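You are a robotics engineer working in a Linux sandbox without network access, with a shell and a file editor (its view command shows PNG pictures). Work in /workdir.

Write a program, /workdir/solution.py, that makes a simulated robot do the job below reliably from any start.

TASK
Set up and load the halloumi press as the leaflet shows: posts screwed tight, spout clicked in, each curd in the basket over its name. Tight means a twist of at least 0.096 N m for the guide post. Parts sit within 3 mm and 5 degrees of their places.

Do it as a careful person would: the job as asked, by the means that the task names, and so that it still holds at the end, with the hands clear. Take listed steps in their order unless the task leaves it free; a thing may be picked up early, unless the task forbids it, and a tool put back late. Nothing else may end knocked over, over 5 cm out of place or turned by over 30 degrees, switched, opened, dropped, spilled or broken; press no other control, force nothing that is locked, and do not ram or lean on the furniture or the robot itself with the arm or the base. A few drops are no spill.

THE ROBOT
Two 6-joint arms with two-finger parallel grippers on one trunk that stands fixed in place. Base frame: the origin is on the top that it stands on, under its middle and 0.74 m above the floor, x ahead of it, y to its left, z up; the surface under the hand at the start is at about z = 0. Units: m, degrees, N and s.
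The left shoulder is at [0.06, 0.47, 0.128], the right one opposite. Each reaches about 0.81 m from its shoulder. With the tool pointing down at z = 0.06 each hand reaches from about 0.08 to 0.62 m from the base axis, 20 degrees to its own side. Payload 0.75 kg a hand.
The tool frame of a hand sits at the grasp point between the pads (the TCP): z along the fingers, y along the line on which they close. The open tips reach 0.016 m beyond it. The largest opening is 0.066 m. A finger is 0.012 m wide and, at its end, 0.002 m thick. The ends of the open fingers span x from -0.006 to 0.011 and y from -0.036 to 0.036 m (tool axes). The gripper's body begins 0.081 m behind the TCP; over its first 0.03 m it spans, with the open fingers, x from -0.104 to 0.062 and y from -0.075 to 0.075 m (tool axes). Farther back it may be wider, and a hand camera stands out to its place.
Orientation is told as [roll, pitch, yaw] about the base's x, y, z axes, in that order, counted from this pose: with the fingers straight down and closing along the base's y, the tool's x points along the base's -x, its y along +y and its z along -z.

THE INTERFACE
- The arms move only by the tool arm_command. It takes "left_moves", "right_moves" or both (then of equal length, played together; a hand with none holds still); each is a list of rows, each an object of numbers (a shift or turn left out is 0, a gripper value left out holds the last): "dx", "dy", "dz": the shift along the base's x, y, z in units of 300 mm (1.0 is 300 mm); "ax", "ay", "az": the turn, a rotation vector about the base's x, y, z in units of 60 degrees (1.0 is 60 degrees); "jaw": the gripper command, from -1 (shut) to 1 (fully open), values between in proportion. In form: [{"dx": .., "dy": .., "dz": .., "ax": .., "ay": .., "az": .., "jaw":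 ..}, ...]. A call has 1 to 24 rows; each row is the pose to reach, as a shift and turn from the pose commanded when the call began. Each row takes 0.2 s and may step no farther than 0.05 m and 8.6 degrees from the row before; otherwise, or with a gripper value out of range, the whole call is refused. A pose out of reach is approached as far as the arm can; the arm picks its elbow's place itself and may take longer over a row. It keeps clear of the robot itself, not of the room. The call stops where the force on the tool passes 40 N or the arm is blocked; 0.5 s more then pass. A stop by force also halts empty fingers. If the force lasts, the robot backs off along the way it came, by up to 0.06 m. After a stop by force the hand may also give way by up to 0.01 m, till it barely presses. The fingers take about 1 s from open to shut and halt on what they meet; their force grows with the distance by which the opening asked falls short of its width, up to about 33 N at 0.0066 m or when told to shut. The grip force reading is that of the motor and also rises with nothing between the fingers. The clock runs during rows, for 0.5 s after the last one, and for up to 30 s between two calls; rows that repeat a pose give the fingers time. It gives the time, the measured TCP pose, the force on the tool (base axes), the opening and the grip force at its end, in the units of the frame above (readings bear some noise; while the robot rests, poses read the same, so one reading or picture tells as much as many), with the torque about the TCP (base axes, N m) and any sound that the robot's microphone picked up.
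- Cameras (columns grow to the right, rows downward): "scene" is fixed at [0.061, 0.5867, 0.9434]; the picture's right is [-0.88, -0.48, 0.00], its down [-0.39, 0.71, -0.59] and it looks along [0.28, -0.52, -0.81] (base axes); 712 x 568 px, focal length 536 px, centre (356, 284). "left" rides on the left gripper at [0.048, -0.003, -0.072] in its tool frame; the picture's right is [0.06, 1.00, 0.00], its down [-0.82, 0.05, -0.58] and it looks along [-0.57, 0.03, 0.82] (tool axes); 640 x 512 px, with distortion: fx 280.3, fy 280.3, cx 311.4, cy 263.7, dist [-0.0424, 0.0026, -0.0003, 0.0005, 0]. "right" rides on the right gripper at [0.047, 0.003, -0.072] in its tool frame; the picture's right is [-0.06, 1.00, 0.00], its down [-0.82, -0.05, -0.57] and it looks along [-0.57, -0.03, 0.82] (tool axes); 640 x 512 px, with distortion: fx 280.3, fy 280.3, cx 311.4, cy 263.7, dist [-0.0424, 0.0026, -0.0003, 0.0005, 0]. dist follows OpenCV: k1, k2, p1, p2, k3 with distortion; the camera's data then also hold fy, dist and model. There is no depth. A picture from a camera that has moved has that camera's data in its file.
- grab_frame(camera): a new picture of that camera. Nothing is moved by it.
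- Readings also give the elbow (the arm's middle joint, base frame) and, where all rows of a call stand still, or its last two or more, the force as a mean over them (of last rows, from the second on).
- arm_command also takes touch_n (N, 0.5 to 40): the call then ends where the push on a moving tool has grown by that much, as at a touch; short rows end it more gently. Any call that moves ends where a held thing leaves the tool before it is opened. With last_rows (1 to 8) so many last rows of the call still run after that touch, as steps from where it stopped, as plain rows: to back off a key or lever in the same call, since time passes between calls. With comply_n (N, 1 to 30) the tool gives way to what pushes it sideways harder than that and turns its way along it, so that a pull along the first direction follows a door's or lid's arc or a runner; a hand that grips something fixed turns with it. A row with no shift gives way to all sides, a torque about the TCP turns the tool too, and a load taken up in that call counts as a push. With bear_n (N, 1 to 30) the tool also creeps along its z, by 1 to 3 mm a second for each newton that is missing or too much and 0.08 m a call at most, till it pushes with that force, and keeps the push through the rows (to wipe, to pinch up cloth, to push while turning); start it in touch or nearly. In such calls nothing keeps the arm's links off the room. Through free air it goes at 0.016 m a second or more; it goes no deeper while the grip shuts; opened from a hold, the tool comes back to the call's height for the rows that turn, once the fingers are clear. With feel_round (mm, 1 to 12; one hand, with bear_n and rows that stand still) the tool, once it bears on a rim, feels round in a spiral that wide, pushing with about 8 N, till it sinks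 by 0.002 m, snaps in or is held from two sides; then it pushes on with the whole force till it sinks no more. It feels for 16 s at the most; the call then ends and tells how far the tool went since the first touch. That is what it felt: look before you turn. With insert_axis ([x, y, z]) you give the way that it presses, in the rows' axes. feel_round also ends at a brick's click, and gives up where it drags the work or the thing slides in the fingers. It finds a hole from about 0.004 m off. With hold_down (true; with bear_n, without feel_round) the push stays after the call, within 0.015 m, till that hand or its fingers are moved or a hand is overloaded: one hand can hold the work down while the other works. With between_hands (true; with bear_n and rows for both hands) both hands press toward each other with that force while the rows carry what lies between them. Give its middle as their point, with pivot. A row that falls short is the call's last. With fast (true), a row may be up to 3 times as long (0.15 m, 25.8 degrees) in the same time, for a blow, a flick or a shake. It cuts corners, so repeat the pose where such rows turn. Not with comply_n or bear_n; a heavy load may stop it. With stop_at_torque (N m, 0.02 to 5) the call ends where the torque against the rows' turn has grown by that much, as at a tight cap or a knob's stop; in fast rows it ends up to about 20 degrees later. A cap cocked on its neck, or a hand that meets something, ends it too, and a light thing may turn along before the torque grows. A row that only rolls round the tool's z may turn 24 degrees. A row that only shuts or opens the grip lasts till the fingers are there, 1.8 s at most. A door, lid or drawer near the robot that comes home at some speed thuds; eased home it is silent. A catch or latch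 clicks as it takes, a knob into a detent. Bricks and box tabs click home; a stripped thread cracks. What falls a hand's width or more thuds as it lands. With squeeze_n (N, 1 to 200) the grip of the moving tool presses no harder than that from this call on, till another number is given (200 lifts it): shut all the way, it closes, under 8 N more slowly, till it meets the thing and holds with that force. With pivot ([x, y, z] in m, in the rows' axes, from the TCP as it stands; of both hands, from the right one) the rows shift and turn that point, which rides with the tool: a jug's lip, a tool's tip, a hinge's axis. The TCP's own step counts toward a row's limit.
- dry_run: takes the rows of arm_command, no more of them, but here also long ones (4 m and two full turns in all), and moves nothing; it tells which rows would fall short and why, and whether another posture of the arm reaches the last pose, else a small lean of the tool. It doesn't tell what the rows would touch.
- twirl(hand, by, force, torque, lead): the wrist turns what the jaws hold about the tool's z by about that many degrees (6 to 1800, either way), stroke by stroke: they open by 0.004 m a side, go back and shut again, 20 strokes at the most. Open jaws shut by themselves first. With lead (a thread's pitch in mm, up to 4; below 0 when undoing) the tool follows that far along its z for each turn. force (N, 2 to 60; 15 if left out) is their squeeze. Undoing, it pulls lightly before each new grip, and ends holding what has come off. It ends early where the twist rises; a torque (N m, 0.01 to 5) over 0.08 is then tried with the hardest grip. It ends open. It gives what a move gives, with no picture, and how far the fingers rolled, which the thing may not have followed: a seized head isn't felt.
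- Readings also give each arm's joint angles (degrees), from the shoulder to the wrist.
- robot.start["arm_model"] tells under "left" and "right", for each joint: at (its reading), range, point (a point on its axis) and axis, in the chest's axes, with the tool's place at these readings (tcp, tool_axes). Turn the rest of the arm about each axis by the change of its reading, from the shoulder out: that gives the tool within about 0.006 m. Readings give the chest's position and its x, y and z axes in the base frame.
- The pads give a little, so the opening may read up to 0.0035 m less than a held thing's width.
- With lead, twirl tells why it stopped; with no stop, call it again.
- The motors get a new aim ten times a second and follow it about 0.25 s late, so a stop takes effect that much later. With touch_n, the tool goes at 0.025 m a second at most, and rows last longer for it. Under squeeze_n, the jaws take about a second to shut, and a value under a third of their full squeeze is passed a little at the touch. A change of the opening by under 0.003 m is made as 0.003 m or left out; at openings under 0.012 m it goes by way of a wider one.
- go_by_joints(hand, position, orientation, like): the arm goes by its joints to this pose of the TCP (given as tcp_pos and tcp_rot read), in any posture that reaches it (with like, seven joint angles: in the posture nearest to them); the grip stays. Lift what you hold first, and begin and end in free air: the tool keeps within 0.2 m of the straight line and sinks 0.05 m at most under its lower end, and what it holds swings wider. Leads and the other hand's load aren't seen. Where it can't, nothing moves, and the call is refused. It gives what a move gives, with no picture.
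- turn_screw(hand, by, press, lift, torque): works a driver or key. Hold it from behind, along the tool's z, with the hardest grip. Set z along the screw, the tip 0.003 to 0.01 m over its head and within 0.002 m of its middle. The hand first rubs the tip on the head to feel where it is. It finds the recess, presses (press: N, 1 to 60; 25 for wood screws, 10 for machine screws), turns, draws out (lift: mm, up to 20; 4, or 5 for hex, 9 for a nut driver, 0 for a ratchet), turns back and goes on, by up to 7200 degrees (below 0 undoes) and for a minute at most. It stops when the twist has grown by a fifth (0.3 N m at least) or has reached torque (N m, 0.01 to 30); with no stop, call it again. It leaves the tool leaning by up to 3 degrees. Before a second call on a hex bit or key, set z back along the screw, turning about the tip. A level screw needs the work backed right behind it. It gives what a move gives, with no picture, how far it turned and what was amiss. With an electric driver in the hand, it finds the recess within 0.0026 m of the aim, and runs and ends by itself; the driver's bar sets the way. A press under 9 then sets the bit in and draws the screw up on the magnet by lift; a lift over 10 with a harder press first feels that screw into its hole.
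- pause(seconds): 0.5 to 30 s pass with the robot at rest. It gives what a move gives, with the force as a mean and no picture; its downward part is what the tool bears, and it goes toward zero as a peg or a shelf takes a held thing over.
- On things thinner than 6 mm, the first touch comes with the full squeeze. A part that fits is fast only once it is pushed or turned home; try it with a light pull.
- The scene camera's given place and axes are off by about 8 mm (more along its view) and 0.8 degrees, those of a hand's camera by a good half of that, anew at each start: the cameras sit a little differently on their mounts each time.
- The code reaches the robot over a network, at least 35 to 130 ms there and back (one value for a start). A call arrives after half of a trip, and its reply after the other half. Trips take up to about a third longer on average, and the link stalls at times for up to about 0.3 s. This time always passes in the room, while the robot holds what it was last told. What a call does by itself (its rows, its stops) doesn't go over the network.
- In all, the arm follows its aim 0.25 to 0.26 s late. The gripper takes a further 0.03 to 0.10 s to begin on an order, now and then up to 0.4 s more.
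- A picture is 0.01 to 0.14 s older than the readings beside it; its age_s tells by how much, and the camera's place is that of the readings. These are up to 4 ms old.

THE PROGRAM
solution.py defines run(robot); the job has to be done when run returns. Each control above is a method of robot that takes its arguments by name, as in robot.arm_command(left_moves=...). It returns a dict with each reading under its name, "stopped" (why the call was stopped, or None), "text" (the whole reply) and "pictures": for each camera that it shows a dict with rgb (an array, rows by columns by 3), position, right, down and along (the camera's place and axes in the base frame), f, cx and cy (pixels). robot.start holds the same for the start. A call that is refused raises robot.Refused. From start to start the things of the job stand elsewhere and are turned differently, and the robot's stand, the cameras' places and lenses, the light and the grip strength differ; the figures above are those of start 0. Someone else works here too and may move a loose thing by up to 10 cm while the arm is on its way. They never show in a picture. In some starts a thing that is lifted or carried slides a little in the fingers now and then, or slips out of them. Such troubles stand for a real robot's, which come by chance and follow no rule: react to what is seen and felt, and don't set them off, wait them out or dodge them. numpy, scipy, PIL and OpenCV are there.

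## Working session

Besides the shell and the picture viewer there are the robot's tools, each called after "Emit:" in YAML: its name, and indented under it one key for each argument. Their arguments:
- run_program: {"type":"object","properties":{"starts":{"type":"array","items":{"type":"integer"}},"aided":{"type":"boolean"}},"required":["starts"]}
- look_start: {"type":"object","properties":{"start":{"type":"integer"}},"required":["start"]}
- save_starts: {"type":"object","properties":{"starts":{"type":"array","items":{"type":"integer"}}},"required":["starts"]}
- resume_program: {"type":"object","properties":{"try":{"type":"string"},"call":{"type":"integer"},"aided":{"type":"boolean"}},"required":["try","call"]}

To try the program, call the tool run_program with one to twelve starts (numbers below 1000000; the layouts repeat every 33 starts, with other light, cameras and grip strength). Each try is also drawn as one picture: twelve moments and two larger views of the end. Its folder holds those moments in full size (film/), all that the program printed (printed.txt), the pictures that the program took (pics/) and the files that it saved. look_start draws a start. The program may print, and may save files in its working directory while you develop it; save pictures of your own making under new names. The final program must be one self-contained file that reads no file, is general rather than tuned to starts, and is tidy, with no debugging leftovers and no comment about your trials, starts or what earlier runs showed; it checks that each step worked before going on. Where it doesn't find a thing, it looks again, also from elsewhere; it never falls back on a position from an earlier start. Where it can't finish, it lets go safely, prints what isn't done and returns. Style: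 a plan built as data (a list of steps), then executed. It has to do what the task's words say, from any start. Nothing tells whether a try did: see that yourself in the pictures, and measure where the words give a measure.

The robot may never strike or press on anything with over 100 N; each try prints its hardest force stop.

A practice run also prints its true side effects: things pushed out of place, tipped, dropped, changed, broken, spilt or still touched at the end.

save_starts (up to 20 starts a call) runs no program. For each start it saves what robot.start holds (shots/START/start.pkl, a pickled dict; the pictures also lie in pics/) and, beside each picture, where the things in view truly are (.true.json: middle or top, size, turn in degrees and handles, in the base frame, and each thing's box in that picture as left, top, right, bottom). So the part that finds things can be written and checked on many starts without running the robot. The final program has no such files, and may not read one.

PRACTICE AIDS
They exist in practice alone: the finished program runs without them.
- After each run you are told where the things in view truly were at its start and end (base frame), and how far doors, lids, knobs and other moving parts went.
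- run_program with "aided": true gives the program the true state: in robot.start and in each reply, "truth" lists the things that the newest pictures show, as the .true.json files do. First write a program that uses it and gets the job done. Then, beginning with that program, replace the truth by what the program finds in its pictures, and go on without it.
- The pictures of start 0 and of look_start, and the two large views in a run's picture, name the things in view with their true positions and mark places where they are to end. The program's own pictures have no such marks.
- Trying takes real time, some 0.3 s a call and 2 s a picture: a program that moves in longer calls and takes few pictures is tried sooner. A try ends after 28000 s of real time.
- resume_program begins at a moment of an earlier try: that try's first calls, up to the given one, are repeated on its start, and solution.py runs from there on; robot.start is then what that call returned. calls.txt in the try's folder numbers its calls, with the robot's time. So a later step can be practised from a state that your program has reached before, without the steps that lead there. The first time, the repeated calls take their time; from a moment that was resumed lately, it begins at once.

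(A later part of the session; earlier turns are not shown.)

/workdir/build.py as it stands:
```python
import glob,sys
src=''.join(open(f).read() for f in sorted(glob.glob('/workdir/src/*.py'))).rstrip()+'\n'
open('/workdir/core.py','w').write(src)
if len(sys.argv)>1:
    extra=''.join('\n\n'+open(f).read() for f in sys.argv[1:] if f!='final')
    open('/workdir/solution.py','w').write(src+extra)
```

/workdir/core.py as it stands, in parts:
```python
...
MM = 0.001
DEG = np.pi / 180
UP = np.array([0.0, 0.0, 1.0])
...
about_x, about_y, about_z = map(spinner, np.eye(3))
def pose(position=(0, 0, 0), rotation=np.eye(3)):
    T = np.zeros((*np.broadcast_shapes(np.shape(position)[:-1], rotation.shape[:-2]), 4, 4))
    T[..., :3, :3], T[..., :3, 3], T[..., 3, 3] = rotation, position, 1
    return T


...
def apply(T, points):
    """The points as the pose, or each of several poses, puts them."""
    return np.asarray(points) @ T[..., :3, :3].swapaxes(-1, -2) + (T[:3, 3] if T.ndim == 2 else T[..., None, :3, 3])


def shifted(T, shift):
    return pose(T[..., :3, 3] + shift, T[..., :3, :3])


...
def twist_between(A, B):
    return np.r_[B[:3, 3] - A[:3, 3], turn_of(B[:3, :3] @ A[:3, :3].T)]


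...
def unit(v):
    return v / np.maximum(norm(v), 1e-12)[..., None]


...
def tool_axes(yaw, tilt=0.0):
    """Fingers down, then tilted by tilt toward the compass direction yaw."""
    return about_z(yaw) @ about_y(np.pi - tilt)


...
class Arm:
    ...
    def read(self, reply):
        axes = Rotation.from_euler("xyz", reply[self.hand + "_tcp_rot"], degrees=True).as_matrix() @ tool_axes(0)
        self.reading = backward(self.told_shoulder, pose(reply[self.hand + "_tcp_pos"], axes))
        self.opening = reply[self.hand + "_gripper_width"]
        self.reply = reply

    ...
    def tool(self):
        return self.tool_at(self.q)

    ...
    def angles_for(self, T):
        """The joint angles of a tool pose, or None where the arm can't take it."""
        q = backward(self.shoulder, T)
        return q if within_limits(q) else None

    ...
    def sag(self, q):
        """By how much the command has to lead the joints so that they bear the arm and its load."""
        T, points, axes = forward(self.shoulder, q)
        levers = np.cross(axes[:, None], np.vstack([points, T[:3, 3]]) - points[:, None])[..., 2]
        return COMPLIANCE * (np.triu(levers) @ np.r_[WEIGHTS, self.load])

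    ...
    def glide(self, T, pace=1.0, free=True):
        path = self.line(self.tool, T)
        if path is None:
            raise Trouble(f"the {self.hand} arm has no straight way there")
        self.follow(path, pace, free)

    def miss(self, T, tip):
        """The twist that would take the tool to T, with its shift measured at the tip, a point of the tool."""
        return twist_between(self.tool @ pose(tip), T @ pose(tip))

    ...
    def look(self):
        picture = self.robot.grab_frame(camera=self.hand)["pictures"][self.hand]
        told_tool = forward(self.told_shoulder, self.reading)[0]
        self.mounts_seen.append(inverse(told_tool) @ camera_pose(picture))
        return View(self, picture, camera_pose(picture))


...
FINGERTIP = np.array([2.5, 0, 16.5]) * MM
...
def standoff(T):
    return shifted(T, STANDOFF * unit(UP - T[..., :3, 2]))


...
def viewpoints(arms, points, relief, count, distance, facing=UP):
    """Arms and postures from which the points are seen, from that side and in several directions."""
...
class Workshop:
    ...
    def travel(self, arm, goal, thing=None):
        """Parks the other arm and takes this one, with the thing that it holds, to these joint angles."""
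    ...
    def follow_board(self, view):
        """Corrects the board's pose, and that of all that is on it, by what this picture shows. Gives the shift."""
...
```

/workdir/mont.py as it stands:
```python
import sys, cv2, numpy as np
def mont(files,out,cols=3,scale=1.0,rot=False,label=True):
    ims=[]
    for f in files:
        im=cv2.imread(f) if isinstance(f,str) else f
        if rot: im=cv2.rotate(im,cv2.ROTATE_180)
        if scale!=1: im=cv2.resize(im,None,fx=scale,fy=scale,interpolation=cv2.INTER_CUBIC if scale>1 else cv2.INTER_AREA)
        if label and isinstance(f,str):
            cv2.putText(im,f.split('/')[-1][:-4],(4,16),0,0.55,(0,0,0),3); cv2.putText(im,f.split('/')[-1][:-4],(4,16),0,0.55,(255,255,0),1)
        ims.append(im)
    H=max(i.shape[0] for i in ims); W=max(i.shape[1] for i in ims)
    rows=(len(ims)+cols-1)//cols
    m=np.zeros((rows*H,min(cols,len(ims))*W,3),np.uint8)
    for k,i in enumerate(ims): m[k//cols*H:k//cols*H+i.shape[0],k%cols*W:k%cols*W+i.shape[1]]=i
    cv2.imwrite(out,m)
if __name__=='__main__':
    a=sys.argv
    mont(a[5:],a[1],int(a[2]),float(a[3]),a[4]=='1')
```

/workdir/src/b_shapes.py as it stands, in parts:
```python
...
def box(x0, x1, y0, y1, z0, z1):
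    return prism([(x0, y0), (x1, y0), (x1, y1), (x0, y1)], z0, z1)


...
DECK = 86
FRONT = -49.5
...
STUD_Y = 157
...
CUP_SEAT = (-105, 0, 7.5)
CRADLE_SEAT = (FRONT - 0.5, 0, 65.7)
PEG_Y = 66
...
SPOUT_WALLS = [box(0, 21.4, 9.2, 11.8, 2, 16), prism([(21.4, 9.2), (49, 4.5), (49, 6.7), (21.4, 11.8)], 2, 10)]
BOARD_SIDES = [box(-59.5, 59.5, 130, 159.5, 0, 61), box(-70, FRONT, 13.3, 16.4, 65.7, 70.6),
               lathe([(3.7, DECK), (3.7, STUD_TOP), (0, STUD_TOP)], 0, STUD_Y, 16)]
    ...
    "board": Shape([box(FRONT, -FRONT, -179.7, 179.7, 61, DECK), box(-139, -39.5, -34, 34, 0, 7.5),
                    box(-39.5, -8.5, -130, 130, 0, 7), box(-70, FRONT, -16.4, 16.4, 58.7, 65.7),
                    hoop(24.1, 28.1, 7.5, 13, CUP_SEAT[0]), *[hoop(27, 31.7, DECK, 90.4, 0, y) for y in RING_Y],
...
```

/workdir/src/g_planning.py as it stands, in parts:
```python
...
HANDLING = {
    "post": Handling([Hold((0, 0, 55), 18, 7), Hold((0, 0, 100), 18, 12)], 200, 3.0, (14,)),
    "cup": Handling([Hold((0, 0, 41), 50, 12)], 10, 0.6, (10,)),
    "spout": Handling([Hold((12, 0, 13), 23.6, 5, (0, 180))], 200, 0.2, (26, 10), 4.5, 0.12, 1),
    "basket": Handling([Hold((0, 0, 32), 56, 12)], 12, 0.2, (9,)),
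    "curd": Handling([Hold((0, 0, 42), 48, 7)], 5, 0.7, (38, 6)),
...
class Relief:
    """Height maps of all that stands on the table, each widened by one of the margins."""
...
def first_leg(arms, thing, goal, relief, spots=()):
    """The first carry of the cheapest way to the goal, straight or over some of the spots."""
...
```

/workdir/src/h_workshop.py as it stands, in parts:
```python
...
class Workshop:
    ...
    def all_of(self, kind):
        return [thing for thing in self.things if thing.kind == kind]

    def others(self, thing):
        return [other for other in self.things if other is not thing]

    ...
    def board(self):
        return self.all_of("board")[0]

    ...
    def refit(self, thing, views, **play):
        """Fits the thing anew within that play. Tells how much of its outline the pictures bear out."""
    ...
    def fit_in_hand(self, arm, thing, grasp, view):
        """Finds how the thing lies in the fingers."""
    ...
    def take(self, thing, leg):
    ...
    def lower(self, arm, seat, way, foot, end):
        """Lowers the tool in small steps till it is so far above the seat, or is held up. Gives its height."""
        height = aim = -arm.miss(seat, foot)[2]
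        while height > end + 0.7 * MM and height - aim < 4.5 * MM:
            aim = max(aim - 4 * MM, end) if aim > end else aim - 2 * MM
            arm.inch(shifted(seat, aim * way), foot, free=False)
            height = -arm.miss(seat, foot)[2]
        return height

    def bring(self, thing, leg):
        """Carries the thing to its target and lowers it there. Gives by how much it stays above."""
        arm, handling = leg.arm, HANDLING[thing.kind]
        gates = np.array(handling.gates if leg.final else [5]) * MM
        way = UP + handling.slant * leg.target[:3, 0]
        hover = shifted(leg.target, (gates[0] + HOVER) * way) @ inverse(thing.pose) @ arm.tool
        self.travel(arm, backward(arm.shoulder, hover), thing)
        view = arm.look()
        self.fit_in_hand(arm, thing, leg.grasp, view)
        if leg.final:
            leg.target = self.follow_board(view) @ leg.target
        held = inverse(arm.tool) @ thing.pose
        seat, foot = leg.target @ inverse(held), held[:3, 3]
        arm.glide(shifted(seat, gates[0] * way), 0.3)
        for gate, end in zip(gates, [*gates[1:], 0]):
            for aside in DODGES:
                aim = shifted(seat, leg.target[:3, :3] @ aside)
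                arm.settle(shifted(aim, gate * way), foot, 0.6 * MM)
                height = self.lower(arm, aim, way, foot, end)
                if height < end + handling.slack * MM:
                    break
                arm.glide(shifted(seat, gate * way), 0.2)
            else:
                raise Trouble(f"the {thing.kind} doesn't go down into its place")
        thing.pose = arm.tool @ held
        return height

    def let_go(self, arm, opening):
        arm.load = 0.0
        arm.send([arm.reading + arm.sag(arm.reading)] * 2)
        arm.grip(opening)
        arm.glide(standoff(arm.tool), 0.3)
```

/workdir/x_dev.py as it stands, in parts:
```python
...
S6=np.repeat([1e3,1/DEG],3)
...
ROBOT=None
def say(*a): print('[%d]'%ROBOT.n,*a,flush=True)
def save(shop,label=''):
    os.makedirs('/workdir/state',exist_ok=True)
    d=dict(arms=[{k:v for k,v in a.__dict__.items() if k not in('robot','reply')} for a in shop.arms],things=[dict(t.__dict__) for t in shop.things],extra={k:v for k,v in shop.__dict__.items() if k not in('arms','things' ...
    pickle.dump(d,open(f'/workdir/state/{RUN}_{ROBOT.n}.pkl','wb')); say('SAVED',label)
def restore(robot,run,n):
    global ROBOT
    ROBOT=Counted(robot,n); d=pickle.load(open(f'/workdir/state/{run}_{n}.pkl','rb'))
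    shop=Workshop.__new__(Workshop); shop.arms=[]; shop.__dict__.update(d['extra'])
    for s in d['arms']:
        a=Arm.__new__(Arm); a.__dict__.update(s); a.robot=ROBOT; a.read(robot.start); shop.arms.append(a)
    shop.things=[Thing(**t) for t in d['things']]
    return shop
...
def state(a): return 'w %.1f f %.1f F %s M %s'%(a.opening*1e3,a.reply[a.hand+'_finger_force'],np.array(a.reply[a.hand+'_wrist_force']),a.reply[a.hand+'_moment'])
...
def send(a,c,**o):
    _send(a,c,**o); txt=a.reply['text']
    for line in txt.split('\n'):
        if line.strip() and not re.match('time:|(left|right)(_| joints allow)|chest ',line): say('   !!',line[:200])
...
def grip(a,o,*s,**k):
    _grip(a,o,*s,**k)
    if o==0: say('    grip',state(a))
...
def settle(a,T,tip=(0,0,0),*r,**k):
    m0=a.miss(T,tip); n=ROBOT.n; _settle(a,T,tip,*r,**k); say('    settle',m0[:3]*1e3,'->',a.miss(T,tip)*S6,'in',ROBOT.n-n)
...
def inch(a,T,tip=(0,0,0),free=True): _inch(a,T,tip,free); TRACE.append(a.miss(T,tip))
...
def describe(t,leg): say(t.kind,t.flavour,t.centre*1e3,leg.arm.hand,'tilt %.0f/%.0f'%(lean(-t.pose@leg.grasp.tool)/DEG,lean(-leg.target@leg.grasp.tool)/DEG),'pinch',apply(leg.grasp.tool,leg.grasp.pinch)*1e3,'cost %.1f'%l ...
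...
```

```bash
cd /workdir
python3 - <<'E'
s=open('src/b_shapes.py').read()
s=s.replace("CRADLE_SEAT = (FRONT - 0.5, 0, 65.7)","CRADLE_SEAT = (FRONT - 1.3, 0, 68)").replace("box(-70, FRONT, 13.3, 16.4, 65.7, 70.6)","box(-70, FRONT, 13.2, 16.4, 66.5, 71.5)").replace("box(-70, FRONT, -16.4, 16.4, 58.7, 65.7)","box(-70, FRONT, -16.4, 16.4, 59, 66.5)")
open('src/b_shapes.py','w').write(s)
s=open('src/g_planning.py').read()
s=s.replace("(26, 10), 4.5, 0.12, 1)","(23, 8), 2.8, 0.12, 1)")
open('src/g_planning.py','w').write(s)
s=open('src/h_workshop.py').read()
old=s[s.index("        height = aim = -arm.miss"):s.index("    def bring(")]
s=s.replace(old,'''        height = aim = -arm.miss(seat, foot)[2]
        while height > end + 0.7 * MM:
            aim = max(aim - 4 * MM, end) if aim > end else aim - 2 * MM
            arm.inch(shifted(seat, aim * way), foot, free=False)
            before, height = height, -arm.miss(seat, foot)[2]
            if height - aim > (4.5 if before - height < 0.8 * MM else 8) * MM:
                break
        return height

''')
open('src/h_workshop.py','w').write(s)
E
cat > x_e1.py <<'E'
def run(robot):
    shop=restore(robot,'015_start0',55)
    goal=shop.board.pose@pose(np.array((0,-STUD_Y,DECK))*MM)
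    t=min(shop.all_of('post'),key=lambda t:first_leg(shop.arms,t,goal,Relief(shop.others(t))).cost)
    leg=first_leg(shop.arms,t,goal,Relief(shop.others(t))); a=leg.arm; describe(t,leg)
    HANDLING['post'].slack=20
    shop.take(t,leg); say(state(a)); gap=shop.bring(t,leg); say('gap',gap*1e3); T=a.tool
    shop.fit_in_hand(a,t,leg.grasp,a.look()); say('rel',twist_between(leg.target,t.pose)*S6)
    shop.let_go(a,.045)
    shop.refit(t,[a.look()],x=3,y=3,z=3,roll=4,pitch=4); say('rel',twist_between(leg.target,t.pose)*S6)
    save(shop)
E
python3 build.py x_dev.py x_simple.py x_e1.py
```

```text
(no output)
```

Emit:
resume_program:
  try: "015_start0"
  call: 55

```text
start 0: the program ran to its end; ended at 180 s after 27 calls; force stops 0; side effects: none; picture: runs/021_start0/film.png
truly, at the start (base frame, m): draining board middle [0.38, -0.047, 0.048], turned -90.0 degrees; whey cup middle [0.281, -0.529, 0.023], turned 87.0 degrees; rush basket middle [0.28, 0.264, 0.018], turned 64.0 degrees; plain curd middle [0.272, -0.384, 0.022], turned 71.0 degrees; curd follower middle [0.547, 0.263, 0.015], turned 32.0 degrees; rush basket middle [0.165, 0.239, 0.018], turned 116.0 degrees; mint curd middle [0.156, -0.302, 0.022], turned -140.0 degrees; curd follower middle [0.433, 0.327, 0.015], turned -145.0 degrees; rush basket middle [0.187, 0.356, 0.018], turned -160.0 degrees; plain curd middle [0.711, -0.398, 0.022], turned -105.0 degrees; curd follower middle [0.644, 0.276, 0.015], turned -104.0 degrees; rush basket middle [0.43, 0.202, 0.018], turned 147.0 degrees; chilli curd middle [0.462, -0.403, 0.022], turned -178.0 degrees; curd follower middle [0.567, 0.356, 0.015], turned -12.0 degrees; press beam middle [0.238, -0.02, 0.028],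 turned -92.0 degrees; press weight middle [0.46, -0.502, 0.015], turned 145.0 degrees
truly, at the end (base frame, m): draining board middle [0.381, -0.047, 0.048], turned -89.0 degrees; whey cup middle [0.281, -0.529, 0.023], turned 87.0 degrees; rush basket middle [0.28, 0.264, 0.018], turned 64.0 degrees; plain curd middle [0.272, -0.384, 0.022], turned 71.0 degrees; curd follower middle [0.547, 0.263, 0.015], turned 32.0 degrees; rush basket middle [0.165, 0.239, 0.018], turned 116.0 degrees; mint curd middle [0.156, -0.302, 0.022], turned -140.0 degrees; curd follower middle [0.433, 0.327, 0.015], turned -145.0 degrees; rush basket middle [0.187, 0.356, 0.018], turned -160.0 degrees; plain curd middle [0.711, -0.398, 0.022], turned -105.0 degrees; curd follower middle [0.644, 0.276, 0.015], turned -104.0 degrees; rush basket middle [0.43, 0.202, 0.018], turned 147.0 degrees; chilli curd middle [0.462, -0.403, 0.022], turned -178.0 degrees; curd follower middle [0.567, 0.356, 0.015], turned -12.0 degrees; press beam middle [0.238, -0.02, 0.028], turned -92.0 degrees; press weight middle [0.46, -0.502, 0.015], turned 145.0 degrees
[55] post  [ 602.5 -536.7   11.8] right tilt 34/60 pinch [ 0.  0. 55.] cost 7.3 -> [ 427.5 -203.6   86. ] final
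[59]     refit post found 0.60 moved [ 0.   0.6  0.  -0.   0.   0.4]
[61]     settle [ 0.9  1.1 -0.4] -> [-0.4 -0.2 -1.1 -0.4  0.3  0.1] in 1
[62]     settle [ 0.   0.4 -1.3] -> [ 0.   0.4 -1.3  0.1 -0.1 -0. ] in 0
[63]     grip w 16.6 f 32.9 F [-0.9  0.2  0.4] M [0.0, 0.05, -0.03]
[65]     fit_in_hand post found 0.83 moved [-0.2  0.4 -0.6 -0.3  1.7  0.3]
[65] w 16.6 f 32.8 F [-1.2 -1.  -1.3] M [-0.07, -0.06, -0.05]
[70]     fit_in_hand post found 0.80 moved [ 1.3 -0.4 -2.4  0.1 -1.5 -0. ]
[70]     follow_board board found 0.88 moved [-0.2  0.2  0.1 -0.   0.  -0. ]
[72]     settle [-0.4  0.3  0.8] -> [-0.1  0.4  0.1  0.1 -0.   0.1] in 1
[77]     lower to 0: 4.3 lateral [ 0.3 -0.1 -0.  -0.6 -0.7  0.5 -0.7 -0.5 -0.9 -0.8] z [-1.  -0.9 -2.5 -4.3 -6.3] rot [-1.3  0.1 -0.1] w 17.0 f 33.1 F [-1.8 -0.8  2.1] M [0.11, 0.04, 0.0]
[77] gap 4.312716989879423
[78]     fit_in_hand post found 0.82 moved [-0.1 -0.1  0.   0.2  1.6 -0. ]
[78] rel [ 1.2 -0.8  4.4 -0.3 -0.2 -0.1]
[82]     refit post found 0.91 moved [-0.1  1.4 -0.  -0.4  0.1  0. ]
[82] rel [ 1.1  0.1  4.4 -0.7 -0.2 -0.1]
[82] SAVED
```

```bash
cd /workdir/runs/021_start0 && ls ov | tr '\n' ' '; python3 ../../mont.py ../../v/m.png 3 1 0 ov/*
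```

```text
0059_post_refit.jpg 0065_post_fit_in_hand.jpg 0070_board_follow_board.jpg 0070_post_fit_in_hand.jpg 0078_post_fit_in_hand.jpg 0082_post_refit.jpg 
```

View /workdir/v/m.png

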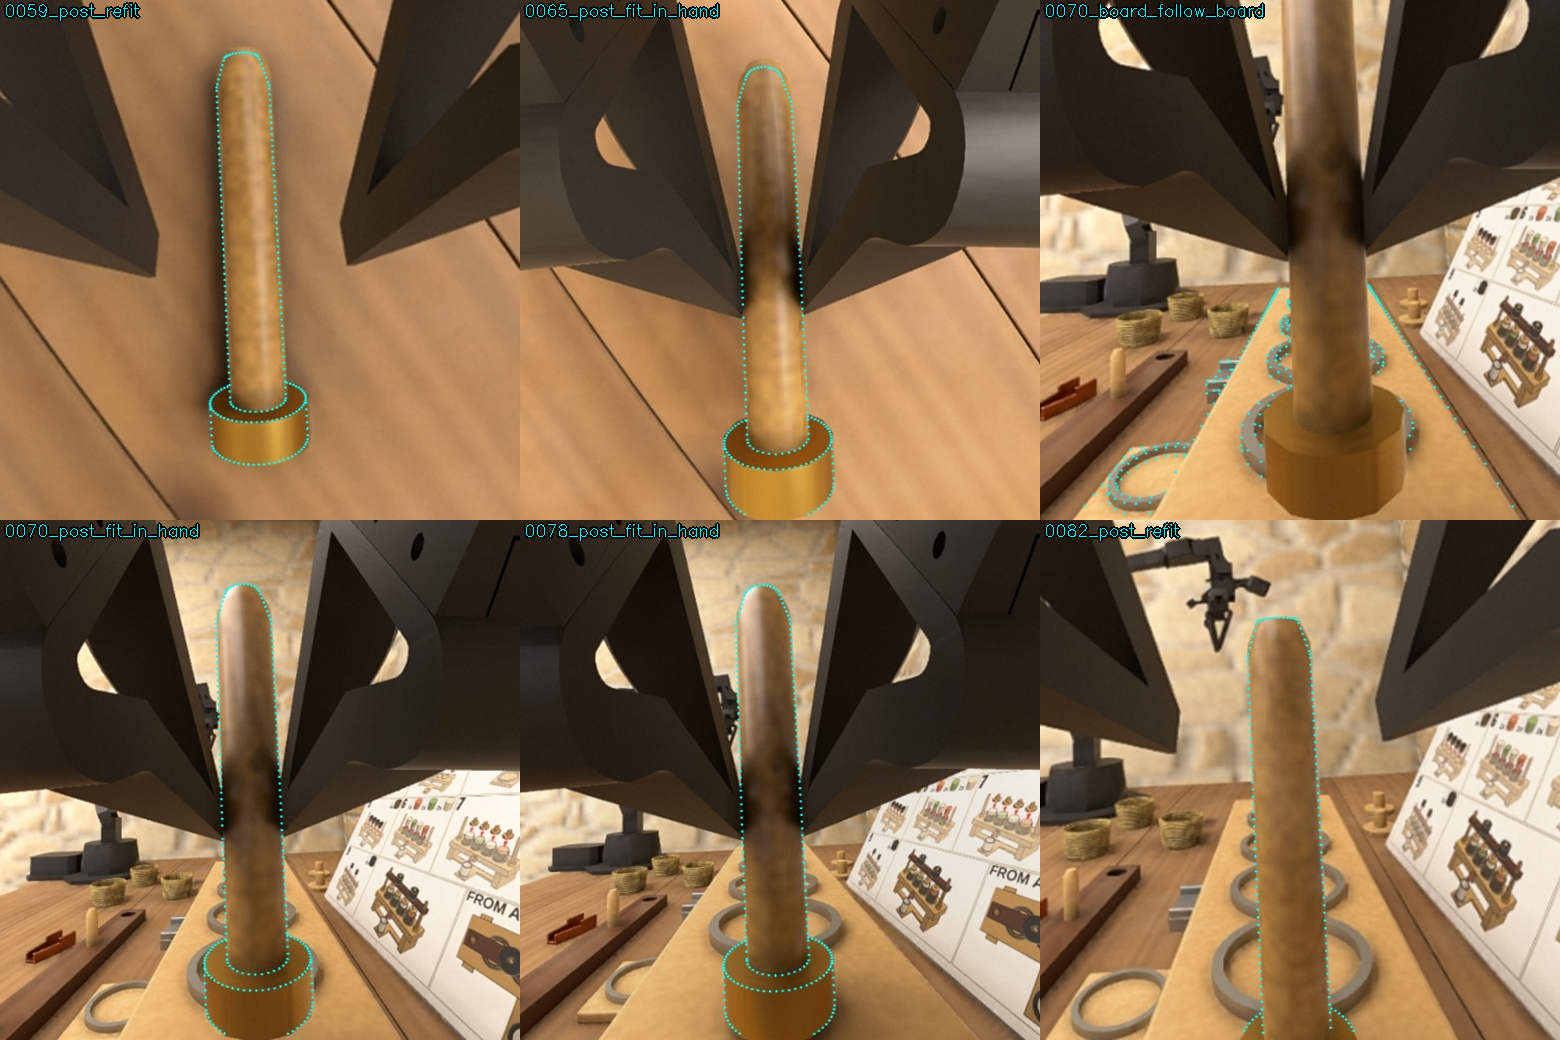

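```bash
cd /workdir && cat > x_e1.py <<'E'
def odd(r): return [l for l in r['text'].split('\n') if l.strip() and not re.match('time:|(left|right)(_| joints allow)|chest ',l)]
def run(robot):
    shop=restore(robot,'021_start0',82); a=shop.arms[1]
    t=max(shop.all_of('post'),key=lambda t:t.pose[2,3]); goal=shop.board.pose@pose(np.array((0,-STUD_Y,DECK))*MM)
    def measure():
        views=[]
        for arm,q in viewpoints([a],apply(goal,[[0,0,.02]]),Relief(shop.things),2,.15,unit(np.array([-1,-1,1.]))):
            shop.travel(arm,q); views.append(arm.look())
        for v in views: shop.follow_board(v)
        g=shop.board.pose@pose(np.array((0,-STUD_Y,DECK))*MM)
        shop.refit(t,views,x=3,y=3,z=5,roll=3,pitch=3); say('rel',twist_between(g,t.pose)*S6)
    measure()
    for by in (360,720,1080):
        T=pose(t.pose[:3,3]+[0,0,.108],tool_axes(.6))@pose(-FINGERTIP+.012*UP)
        a.grip(.04); shop.travel(a,a.angles_for(standoff(T))); a.glide(T,.3); a.settle(T); q0=a.reading.copy()
        r=ROBOT.twirl(hand='right',by=by,force=15,torque=0.12,lead=1.25); a.read(r); say(odd(r),r['time'],state(a),{k:v for k,v in r.items() if not k.startswith(('left','right','chest','text','pic'))},(a.reading-q0)/DEG)
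        a.command=a.reading+a.sag(a.reading); a.jaw=.04
        a.glide(standoff(a.tool),.3)
        measure()
E
python3 build.py x_dev.py x_simple.py x_e1.py
```

```text
(no output)
```

Emit:
resume_program:
  try: "021_start0"
  call: 82

```text
start 0: the program ran to its end; ended at 435 s after 52 calls; force stops 0; side effects: none; picture: runs/022_start0/film.png
truly, at the start (base frame, m): draining board middle [0.38, -0.047, 0.048], turned -90.0 degrees; whey cup middle [0.281, -0.529, 0.023], turned 87.0 degrees; rush basket middle [0.28, 0.264, 0.018], turned 64.0 degrees; plain curd middle [0.272, -0.384, 0.022], turned 71.0 degrees; curd follower middle [0.547, 0.263, 0.015], turned 32.0 degrees; rush basket middle [0.165, 0.239, 0.018], turned 116.0 degrees; mint curd middle [0.156, -0.302, 0.022], turned -140.0 degrees; curd follower middle [0.433, 0.327, 0.015], turned -145.0 degrees; rush basket middle [0.187, 0.356, 0.018], turned -160.0 degrees; plain curd middle [0.711, -0.398, 0.022], turned -105.0 degrees; curd follower middle [0.644, 0.276, 0.015], turned -104.0 degrees; rush basket middle [0.43, 0.202, 0.018], turned 147.0 degrees; chilli curd middle [0.462, -0.403, 0.022], turned -178.0 degrees; curd follower middle [0.567, 0.356, 0.015], turned -12.0 degrees; press beam middle [0.238, -0.02, 0.028], turned -92.0 degrees; press weight middle [0.46, -0.502, 0.015], turned 145.0 degrees
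truly, at the end (base frame, m): draining board middle [0.382, -0.047, 0.048], turned -89.0 degrees; whey cup middle [0.281, -0.529, 0.023], turned 87.0 degrees; rush basket middle [0.28, 0.264, 0.018], turned 64.0 degrees; plain curd middle [0.272, -0.384, 0.022], turned 71.0 degrees; curd follower middle [0.547, 0.263, 0.015], turned 32.0 degrees; rush basket middle [0.165, 0.239, 0.018], turned 116.0 degrees; mint curd middle [0.156, -0.302, 0.022], turned -140.0 degrees; curd follower middle [0.433, 0.327, 0.015], turned -145.0 degrees; rush basket middle [0.187, 0.356, 0.018], turned -160.0 degrees; plain curd middle [0.711, -0.398, 0.022], turned -105.0 degrees; curd follower middle [0.644, 0.276, 0.015], turned -104.0 degrees; rush basket middle [0.43, 0.202, 0.018], turned 147.0 degrees; chilli curd middle [0.462, -0.403, 0.022], turned -178.0 degrees; curd follower middle [0.567, 0.356, 0.015], turned -12.0 degrees; press beam middle [0.238, -0.02, 0.028], turned -92.0 degrees; press weight middle [0.46, -0.502, 0.015], turned 145.0 degrees
[89]     follow_board board found 0.63 moved [ 0.3  0.2  0.3 -0.   0.   0. ]
[89]     follow_board board found 0.68 moved [ 0.   0.1  0.1 -0.   0.   0. ]
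[89]     refit post found 0.92 moved [-0.  -0.7 -0.5  0.7  0.3  0. ]
[89] rel [ 0.5 -0.1  3.4  0.   0.1 89.9]
[94]     settle [-0.5 -1.   1.3] -> [ 0.5  0.1 -0.7 -0.  -0.   0.1] in 1
[95] ['stopped: the force on the tool changed by as much as was asked; the commanded pose is now the measured one', 'fingers rolled: 8.0', 'strokes: 1'] 244.4 w 65.9 f 0.1 F [-0.6 -0.5 -3.3] M [0.09, -0.01, 0.02] {'stopped': 'the force on the tool changed by as much as was asked; the commanded pose is now the measured one', 'time': 244.4, 'fingers rolled': 8.0, 'strokes': 1} [ 0.1  1.2 -5.9 -0.5  5.6 68.1]
[104]     follow_board board found 0.67 moved [ 0.4  0.1  0.2 -0.   0.   0. ]
[104]     follow_board board found 0.72 moved [-0.2 -0.1 -0.1  0.  -0.  -0. ]
[104]     refit post found 0.87 moved [ 0.3  0.1 -0.1  0.  -0.1 -0. ]
[104] rel [ 0.7  0.   3.2 -0.   0.  89.9]
[109]     settle [0.6 0.6 0. ] -> [ 0.2  0.3 -0.2 -0.  -0.   0. ] in 1
[110] ['fingers rolled: 19.0', 'strokes: 2', 'stopped: the twist at the wrist rose to the torque asked for'] 325.9 w 65.9 f 0.1 F [-2.1 -2.  -1.8] M [0.04, -0.12, -0.07] {'stopped': 'the twist at the wrist rose to the torque asked for', 'time': 325.9, 'fingers rolled': 19.0, 'strokes': 2} [-0.2  0.2  0.4  0.2  0.2 79.7]
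[119]     follow_board board found 0.60 moved [ 0.2  0.   0.1 -0.   0.   0. ]
[119]     follow_board board found 0.69 moved [ 0.2 -0.   0.1 -0.   0.   0. ]
[119]     refit post found 0.88 moved [ 1.3  0.1  0.   0.  -0.  -0. ]
[119] rel [ 1.5  0.1  3.1 -0.  -0.  89.9]
[124]     settle [-0.2  0.9  0.7] -> [-0.3 -0.4  0.2 -0.3 -0.1 -0.1] in 1
[125] ['fingers rolled: 14.0', 'strokes: 2', 'stopped: the twist at the wrist rose to the torque asked for'] 406.5 w 65.9 f 0.1 F [0.7 0.  0.6] M [0.02, 0.05, -0.08] {'stopped': 'the twist at the wrist rose to the torque asked for', 'time': 406.5, 'fingers rolled': 14.0, 'strokes': 2} [-0.2  0.4  0.3 -0.1  0.5 74.3]
[134]     follow_board board found 0.66 moved [ 0.1 -0.2  0.  -0.   0.   0. ]
[134]     follow_board board found 0.66 moved [ 0.1 -0.   0.  -0.   0.   0. ]
[134]     refit post found 0.91 moved [ 1.1 -0.2 -0.1  0.1  0.   0. ]
[134] rel [ 2.1  0.1  2.9  0.  -0.  89.8]
```

```bash
cd /workdir && cat > x_e1.py <<'E'
def run(robot):
    shop=restore(robot,'021_start0',82); a=shop.arms[1]
    t=max(shop.all_of('post'),key=lambda t:t.pose[2,3]); goal=shop.board.pose@pose(np.array((0,-STUD_Y,DECK))*MM)
    def measure():
        views=[]
        for arm,q in viewpoints([a],apply(goal,[[0,0,.02]]),Relief(shop.things),2,.15,unit(np.array([-1,-1,1.]))):
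            shop.travel(arm,q); views.append(arm.look())
        shop.refit(shop.board,views,x=3,y=3,yaw=1)
        g=shop.board.pose@pose(np.array((0,-STUD_Y,DECK))*MM)
        shop.refit(t,views,x=3,y=3,z=5,roll=3,pitch=3); say('rel',twist_between(g,t.pose)*S6)
    measure()
    for squeeze,n in ((12,2),(12,4),(12,3),(20,2),(200,2)):
        T=pose(t.pose[:3,3]+[0,0,.105],tool_axes(.6))@pose(-FINGERTIP*[0,0,1]+.012*UP)
        q=a.angles_for(T); T=T@pose(rotation=about_z(-90*DEG-q[5]))
        a.grip(.03); shop.travel(a,a.angles_for(standoff(T))); a.glide(T,.3); a.settle(T)
        for k in range(n):
            a.grip(0,squeeze); c0=a.command.copy(); out=[]
            for j in range(4):
                c=a.command.copy(); a.send([c+np.r_[0,0,0,0,0,7.5*DEG*i] for i in range(1,7)])
                out.append('%.2f/%.2f'%((a.command-a.reading)[5]/DEG,np.dot(a.reply['right_moment'],a.tool[:3,2])))
            say('stroke',*out,state(a),'miss',a.miss(T,(0,0,0))[:3]*1e3)
            a.grip(.03); a.send(np.linspace(a.command,c0,23)[1:])
        a.glide(standoff(a.tool),.3)
        measure(); save(shop)
E
python3 build.py x_dev.py x_simple.py x_e1.py
```

```text
(no output)
```

Emit:
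resume_program:
  try: "021_start0"
  call: 82

```text
start 0: the program ran to its end; ended at 627 s after 172 calls; force stops 0; side effects: none; picture: runs/023_start0/film.png
truly, at the start (base frame, m): draining board middle [0.38, -0.047, 0.048], turned -90.0 degrees; whey cup middle [0.281, -0.529, 0.023], turned 87.0 degrees; rush basket middle [0.28, 0.264, 0.018], turned 64.0 degrees; plain curd middle [0.272, -0.384, 0.022], turned 71.0 degrees; curd follower middle [0.547, 0.263, 0.015], turned 32.0 degrees; rush basket middle [0.165, 0.239, 0.018], turned 116.0 degrees; mint curd middle [0.156, -0.302, 0.022], turned -140.0 degrees; curd follower middle [0.433, 0.327, 0.015], turned -145.0 degrees; rush basket middle [0.187, 0.356, 0.018], turned -160.0 degrees; plain curd middle [0.711, -0.398, 0.022], turned -105.0 degrees; curd follower middle [0.644, 0.276, 0.015], turned -104.0 degrees; rush basket middle [0.43, 0.202, 0.018], turned 147.0 degrees; chilli curd middle [0.462, -0.403, 0.022], turned -178.0 degrees; curd follower middle [0.567, 0.356, 0.015], turned -12.0 degrees; press beam middle [0.238, -0.02, 0.028], turned -92.0 degrees; press weight middle [0.46, -0.502, 0.015], turned 145.0 degrees
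truly, at the end (base frame, m): draining board middle [0.382, -0.048, 0.048], turned -89.0 degrees; whey cup middle [0.281, -0.529, 0.023], turned 87.0 degrees; rush basket middle [0.28, 0.264, 0.018], turned 64.0 degrees; plain curd middle [0.272, -0.384, 0.022], turned 71.0 degrees; curd follower middle [0.547, 0.263, 0.015], turned 32.0 degrees; rush basket middle [0.165, 0.239, 0.018], turned 116.0 degrees; mint curd middle [0.156, -0.302, 0.022], turned -140.0 degrees; curd follower middle [0.433, 0.327, 0.015], turned -145.0 degrees; rush basket middle [0.187, 0.356, 0.018], turned -160.0 degrees; plain curd middle [0.711, -0.398, 0.022], turned -105.0 degrees; curd follower middle [0.644, 0.276, 0.015], turned -104.0 degrees; rush basket middle [0.43, 0.202, 0.018], turned 147.0 degrees; chilli curd middle [0.462, -0.403, 0.022], turned -178.0 degrees; curd follower middle [0.567, 0.356, 0.015], turned -12.0 degrees; press beam middle [0.238, -0.02, 0.028], turned -92.0 degrees; press weight middle [0.46, -0.502, 0.015], turned 145.0 degrees
0.16 0.52/-0.19 w 17.4 f 9.7 F [-1.5 -2.4 -0.1] M [0.11, -0.02, 0.19] miss [-0.  -0.1 -0.9]
[159]     refit board found 0.60 moved [-0.1 -0.6  0.   0.   0.   0.1]
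[159]     refit post found 0.80 moved [ 1.4 -0.  -1.9 -0.4  1.  -0. ]
[159] rel [-0.7 -1.   0.8  0.4  0.9 89.5]
[159] SAVED 
[165]     settle [-0.3  1.4  0.5] -> [ 0.1 -0.   0.2 -0.1 -0.2  0.2] in 1
[166]     grip w 17.4 f 9.7 F [1.  0.5 1.4] M [-0.12, 0.12, 0.0]
[170] stroke 0.75/-0.14 0.77/-0.15 0.98/-0.12 0.91/-0.17 w 17.4 f 10.1 F [-6.1 -3.5 -0.5] M [0.04, -0.06, 0.17] miss [ 1.4 -1.7 -0.7]
[173]     grip w 17.4 f 10.1 F [-5.2 -2.6 -0.4] M [0.14, -0.1, -0.05]
[177] stroke 0.81/-0.14 0.86/-0.14 0.78/-0.18 0.78/-0.18 w 17.4 f 10.1 F [-3.4 -2.5  0.1] M [-0.08, 0.03, 0.18] miss [ 1.1 -1.7 -1.4]
[180]     grip w 17.4 f 10.6 F [2.5 1.7 0.9] M [0.07, 0.08, 0.0]
[184] stroke 0.56/-0.16 0.83/-0.12 0.92/-0.16 0.76/-0.10 w 17.0 f 9.4 F [-2.7 -1.   0.1] M [-0.12, 0.05, 0.1] miss [ 2.1 -3.4 -1.6]
[195]     refit board found 0.64 moved [ 0.4  0.   0.   0.  -0.   0.2]
[195]     refit post found 0.75 moved [ 0.1 -0.1 -1.1  0.3 -0.8 -0. ]
[195] rel [-0.6 -0.9 -0.3  0.1  0.1 89.3]
[195] SAVED 
[203]     settle [-1.5 -0.8  0.3] -> [-0.2 -0.3 -0.2 -0.1 -0.5 -0.2] in 3
[204]     grip w 17.0 f 18.8 F [ 1.2 -0.6  0.5] M [-0.01, 0.15, 0.06]
[208] stroke 1.02/-0.20 0.76/-0.14 0.90/-0.22 0.62/-0.15 w 17.0 f 19.0 F [-0.1 -0.2  0.7] M [-0.01, 0.1, 0.15] miss [ 0.3 -0.2 -1. ]
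[211]     grip w 17.0 f 18.9 F [2.4 3.4 4. ] M [-0.07, 0.2, -0.05]
[215] stroke 0.95/-0.24 0.71/-0.19 0.79/-0.16 0.82/-0.18 w 17.0 f 19.4 F [-4.3 -4.4  0.2] M [-0.01, -0.11, 0.18] miss [ 0.4 -0.1 -2. ]
[226]     refit board found 0.71 moved [ 0.3  0.3  0.   0.  -0.   0.2]
[226]     refit post found 0.86 moved [ 0.4  0.2  0.1  0.  -0.1 -0. ]
[226] rel [-0.9 -1.1 -0.2  0.  -0.  89.1]
[226] SAVED 
[231]     settle [-0.1  0.3 -0.4] -> [-0.1  0.3 -0.4  0.1 -0.1  0.3] in 0
[232]     grip w 16.6 f 33.3 F [0.3 0.5 0.5] M [-0.07, -0.01, -0.06]
[236] stroke 1.08/-0.23 1.22/-0.24 1.17/-0.19 1.27/-0.30 w 17.0 f 33.1 F [4.9 1.8 2.5] M [0.02, -0.08, 0.3] miss [-0.7  1.5 -0.5]
[239]     grip w 17.0 f 33.3 F [1.7 2.2 1.5] M [-0.02, 0.1, -0.11]
[243] stroke 0.82/-0.19 1.10/-0.31 1.03/-0.19 1.27/-0.27 w 17.0 f 32.7 F [1.1 0.3 0.1] M [0.08, -0.13, 0.27] miss [-0.2  1.4 -0.9]
[254]     refit board found 0.70 moved [ 0.3 -0.1  0.   0.  -0.  -0. ]
[254]     refit post found 0.83 moved [ 0.1 -0.2  0.1 -0.1  0.1 -0. ]
[254] rel [-1.1 -1.3 -0.1  0.   0.1 89.1]
[254] SAVED
```

```bash
cd /workdir && grep -v "grip\|settle\|refit" runs/023_start0/printed.txt | cut -c1-200; cd runs/023_start0; python3 ../../mont.py ../../v/m.png 3 1 0 ov/*post_refit*
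```

```text
[89] rel [-0.4 -0.7  3.8  0.   0.1 89.8]
[99] stroke 0.67/-0.13 0.60/-0.15 0.71/-0.16 0.58/-0.18 w 17.4 f 9.5 F [-1.7 -2.2  0.6] M [0.01, 0.1, 0.18] miss [0.4 0.2 0.5]
[106] stroke 0.76/-0.13 0.77/-0.11 0.89/-0.12 0.51/-0.13 w 17.4 f 8.9 F [1.  0.4 0.5] M [0.03, -0.11, 0.13] miss [-0.7  2.   0.3]
[117] rel [-0.8 -1.   2.7 -0.  -0.1 89.6]
[117] SAVED 
[128] stroke 0.97/-0.12 0.54/-0.11 0.80/-0.14 0.90/-0.12 w 17.4 f 10.1 F [-0.7 -1.1  0.5] M [0.12, -0.02, 0.12] miss [-0.   0.3  0.2]
[135] stroke 0.85/-0.09 0.85/-0.10 0.62/-0.15 0.77/-0.12 w 17.4 f 9.8 F [ 1.3 -1.2 -0.8] M [-0.05, -0.12, 0.12] miss [-0.3  0.6 -0.6]
[142] stroke 0.62/-0.10 0.93/-0.10 0.72/-0.13 0.75/-0.12 w 17.4 f 10.1 F [-1.9 -2.5 -0.2] M [0.01, -0.2, 0.12] miss [-0.6  0.7 -0.6]
[149] stroke 0.93/-0.12 0.94/-0.14 0.62/-0.16 0.52/-0.19 w 17.4 f 9.7 F [-1.5 -2.4 -0.1] M [0.11, -0.02, 0.19] miss [-0.  -0.1 -0.9]
[159] rel [-0.7 -1.   0.8  0.4  0.9 89.5]
[159] SAVED 
[170] stroke 0.75/-0.14 0.77/-0.15 0.98/-0.12 0.91/-0.17 w 17.4 f 10.1 F [-6.1 -3.5 -0.5] M [0.04, -0.06, 0.17] miss [ 1.4 -1.7 -0.7]
[177] stroke 0.81/-0.14 0.86/-0.14 0.78/-0.18 0.78/-0.18 w 17.4 f 10.1 F [-3.4 -2.5  0.1] M [-0.08, 0.03, 0.18] miss [ 1.1 -1.7 -1.4]
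[184] stroke 0.56/-0.16 0.83/-0.12 0.92/-0.16 0.76/-0.10 w 17.0 f 9.4 F [-2.7 -1.   0.1] M [-0.12, 0.05, 0.1] miss [ 2.1 -3.4 -1.6]
[195] rel [-0.6 -0.9 -0.3  0.1  0.1 89.3]
[195] SAVED 
[208] stroke 1.02/-0.20 0.76/-0.14 0.90/-0.22 0.62/-0.15 w 17.0 f 19.0 F [-0.1 -0.2  0.7] M [-0.01, 0.1, 0.15] miss [ 0.3 -0.2 -1. ]
[215] stroke 0.95/-0.24 0.71/-0.19 0.79/-0.16 0.82/-0.18 w 17.0 f 19.4 F [-4.3 -4.4  0.2] M [-0.01, -0.11, 0.18] miss [ 0.4 -0.1 -2. ]
[226] rel [-0.9 -1.1 -0.2  0.  -0.  89.1]
[226] SAVED 
[236] stroke 1.08/-0.23 1.22/-0.24 1.17/-0.19 1.27/-0.30 w 17.0 f 33.1 F [4.9 1.8 2.5] M [0.02, -0.08, 0.3] miss [-0.7  1.5 -0.5]
[243] stroke 0.82/-0.19 1.10/-0.31 1.03/-0.19 1.27/-0.27 w 17.0 f 32.7 F [1.1 0.3 0.1] M [0.08, -0.13, 0.27] miss [-0.2  1.4 -0.9]
[254] rel [-1.1 -1.3 -0.1  0.   0.1 89.1]
[254] SAVED 
```

View /workdir/v/m.png

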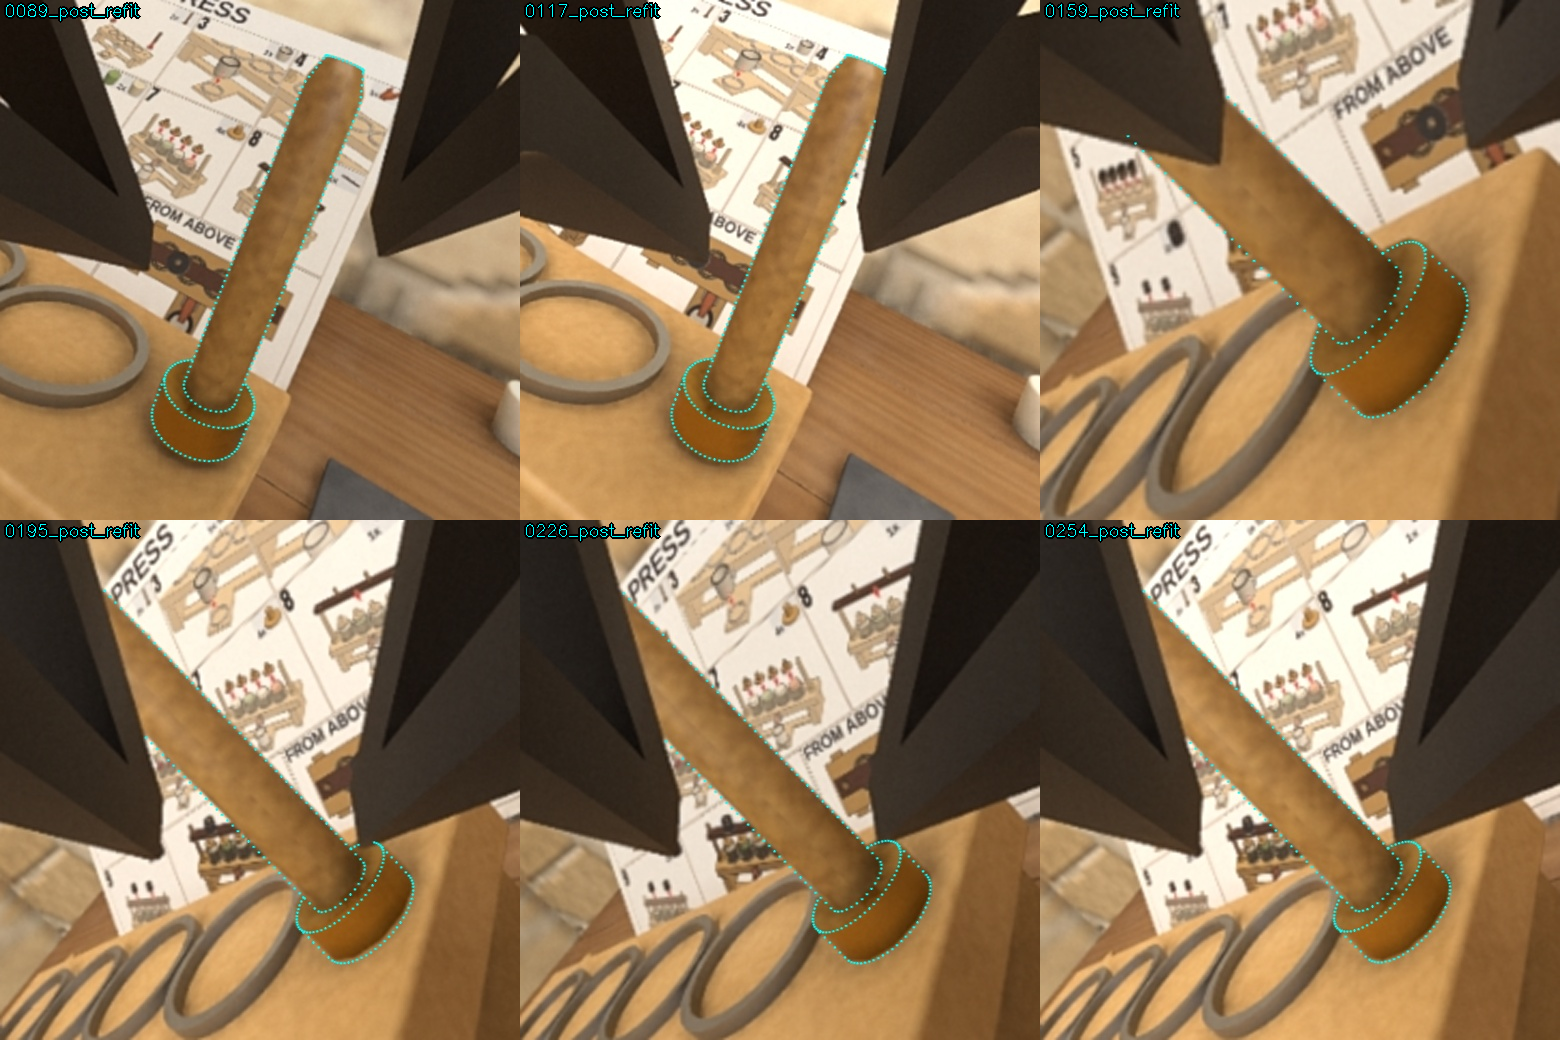

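```bash
cd /workdir
cat > x_e1.py <<'E'
def run(robot):
    shop=restore(robot,'023_start0',195); a=shop.arms[1]
    t=max(shop.all_of('post'),key=lambda t:t.pose[2,3]); goal=shop.board.pose@pose(np.array((0,-STUD_Y,DECK))*MM)
    shop.refit(t,[a.look()],x=3,y=3)
    T=pose(t.pose[:3,3]+[0,0,.105],tool_axes(.6))@pose(-FINGERTIP*[0,0,1]+.012*UP)
    q=a.angles_for(T); T=T@pose(rotation=about_z(-60*DEG-q[5]))
    a.grip(.03); shop.travel(a,a.angles_for(standoff(T))); a.glide(T,.3); a.settle(T)
    for squeeze,lims in ((None,(.02,.04,.06,.1,.14)),(12,(.04,.07,.1,.14,.18)),(20,(.07,.1,.14,.18,.22,.26)),(200,(.1,.14,.18,.22,.26,.32,.4))):
        for lim in lims:
            if squeeze: a.grip(0,squeeze)
            c=a.command.copy(); r0=a.reading[5]; a.send([c+np.r_[0,0,0,0,0,3*DEG*i] for i in range(1,21)],stop_at_torque=lim)
            say('RES',squeeze,lim,'turned %.1f'%((a.reading[5]-r0)/DEG),'tau %.2f'%np.dot(a.reply['right_moment'],a.tool[:3,2]),bool(a.reply['stopped']))
            a.grip(.03); a.glide(T); a.settle(T)
E
python3 build.py x_dev.py x_simple.py x_e1.py
```

```text
(no output)
```

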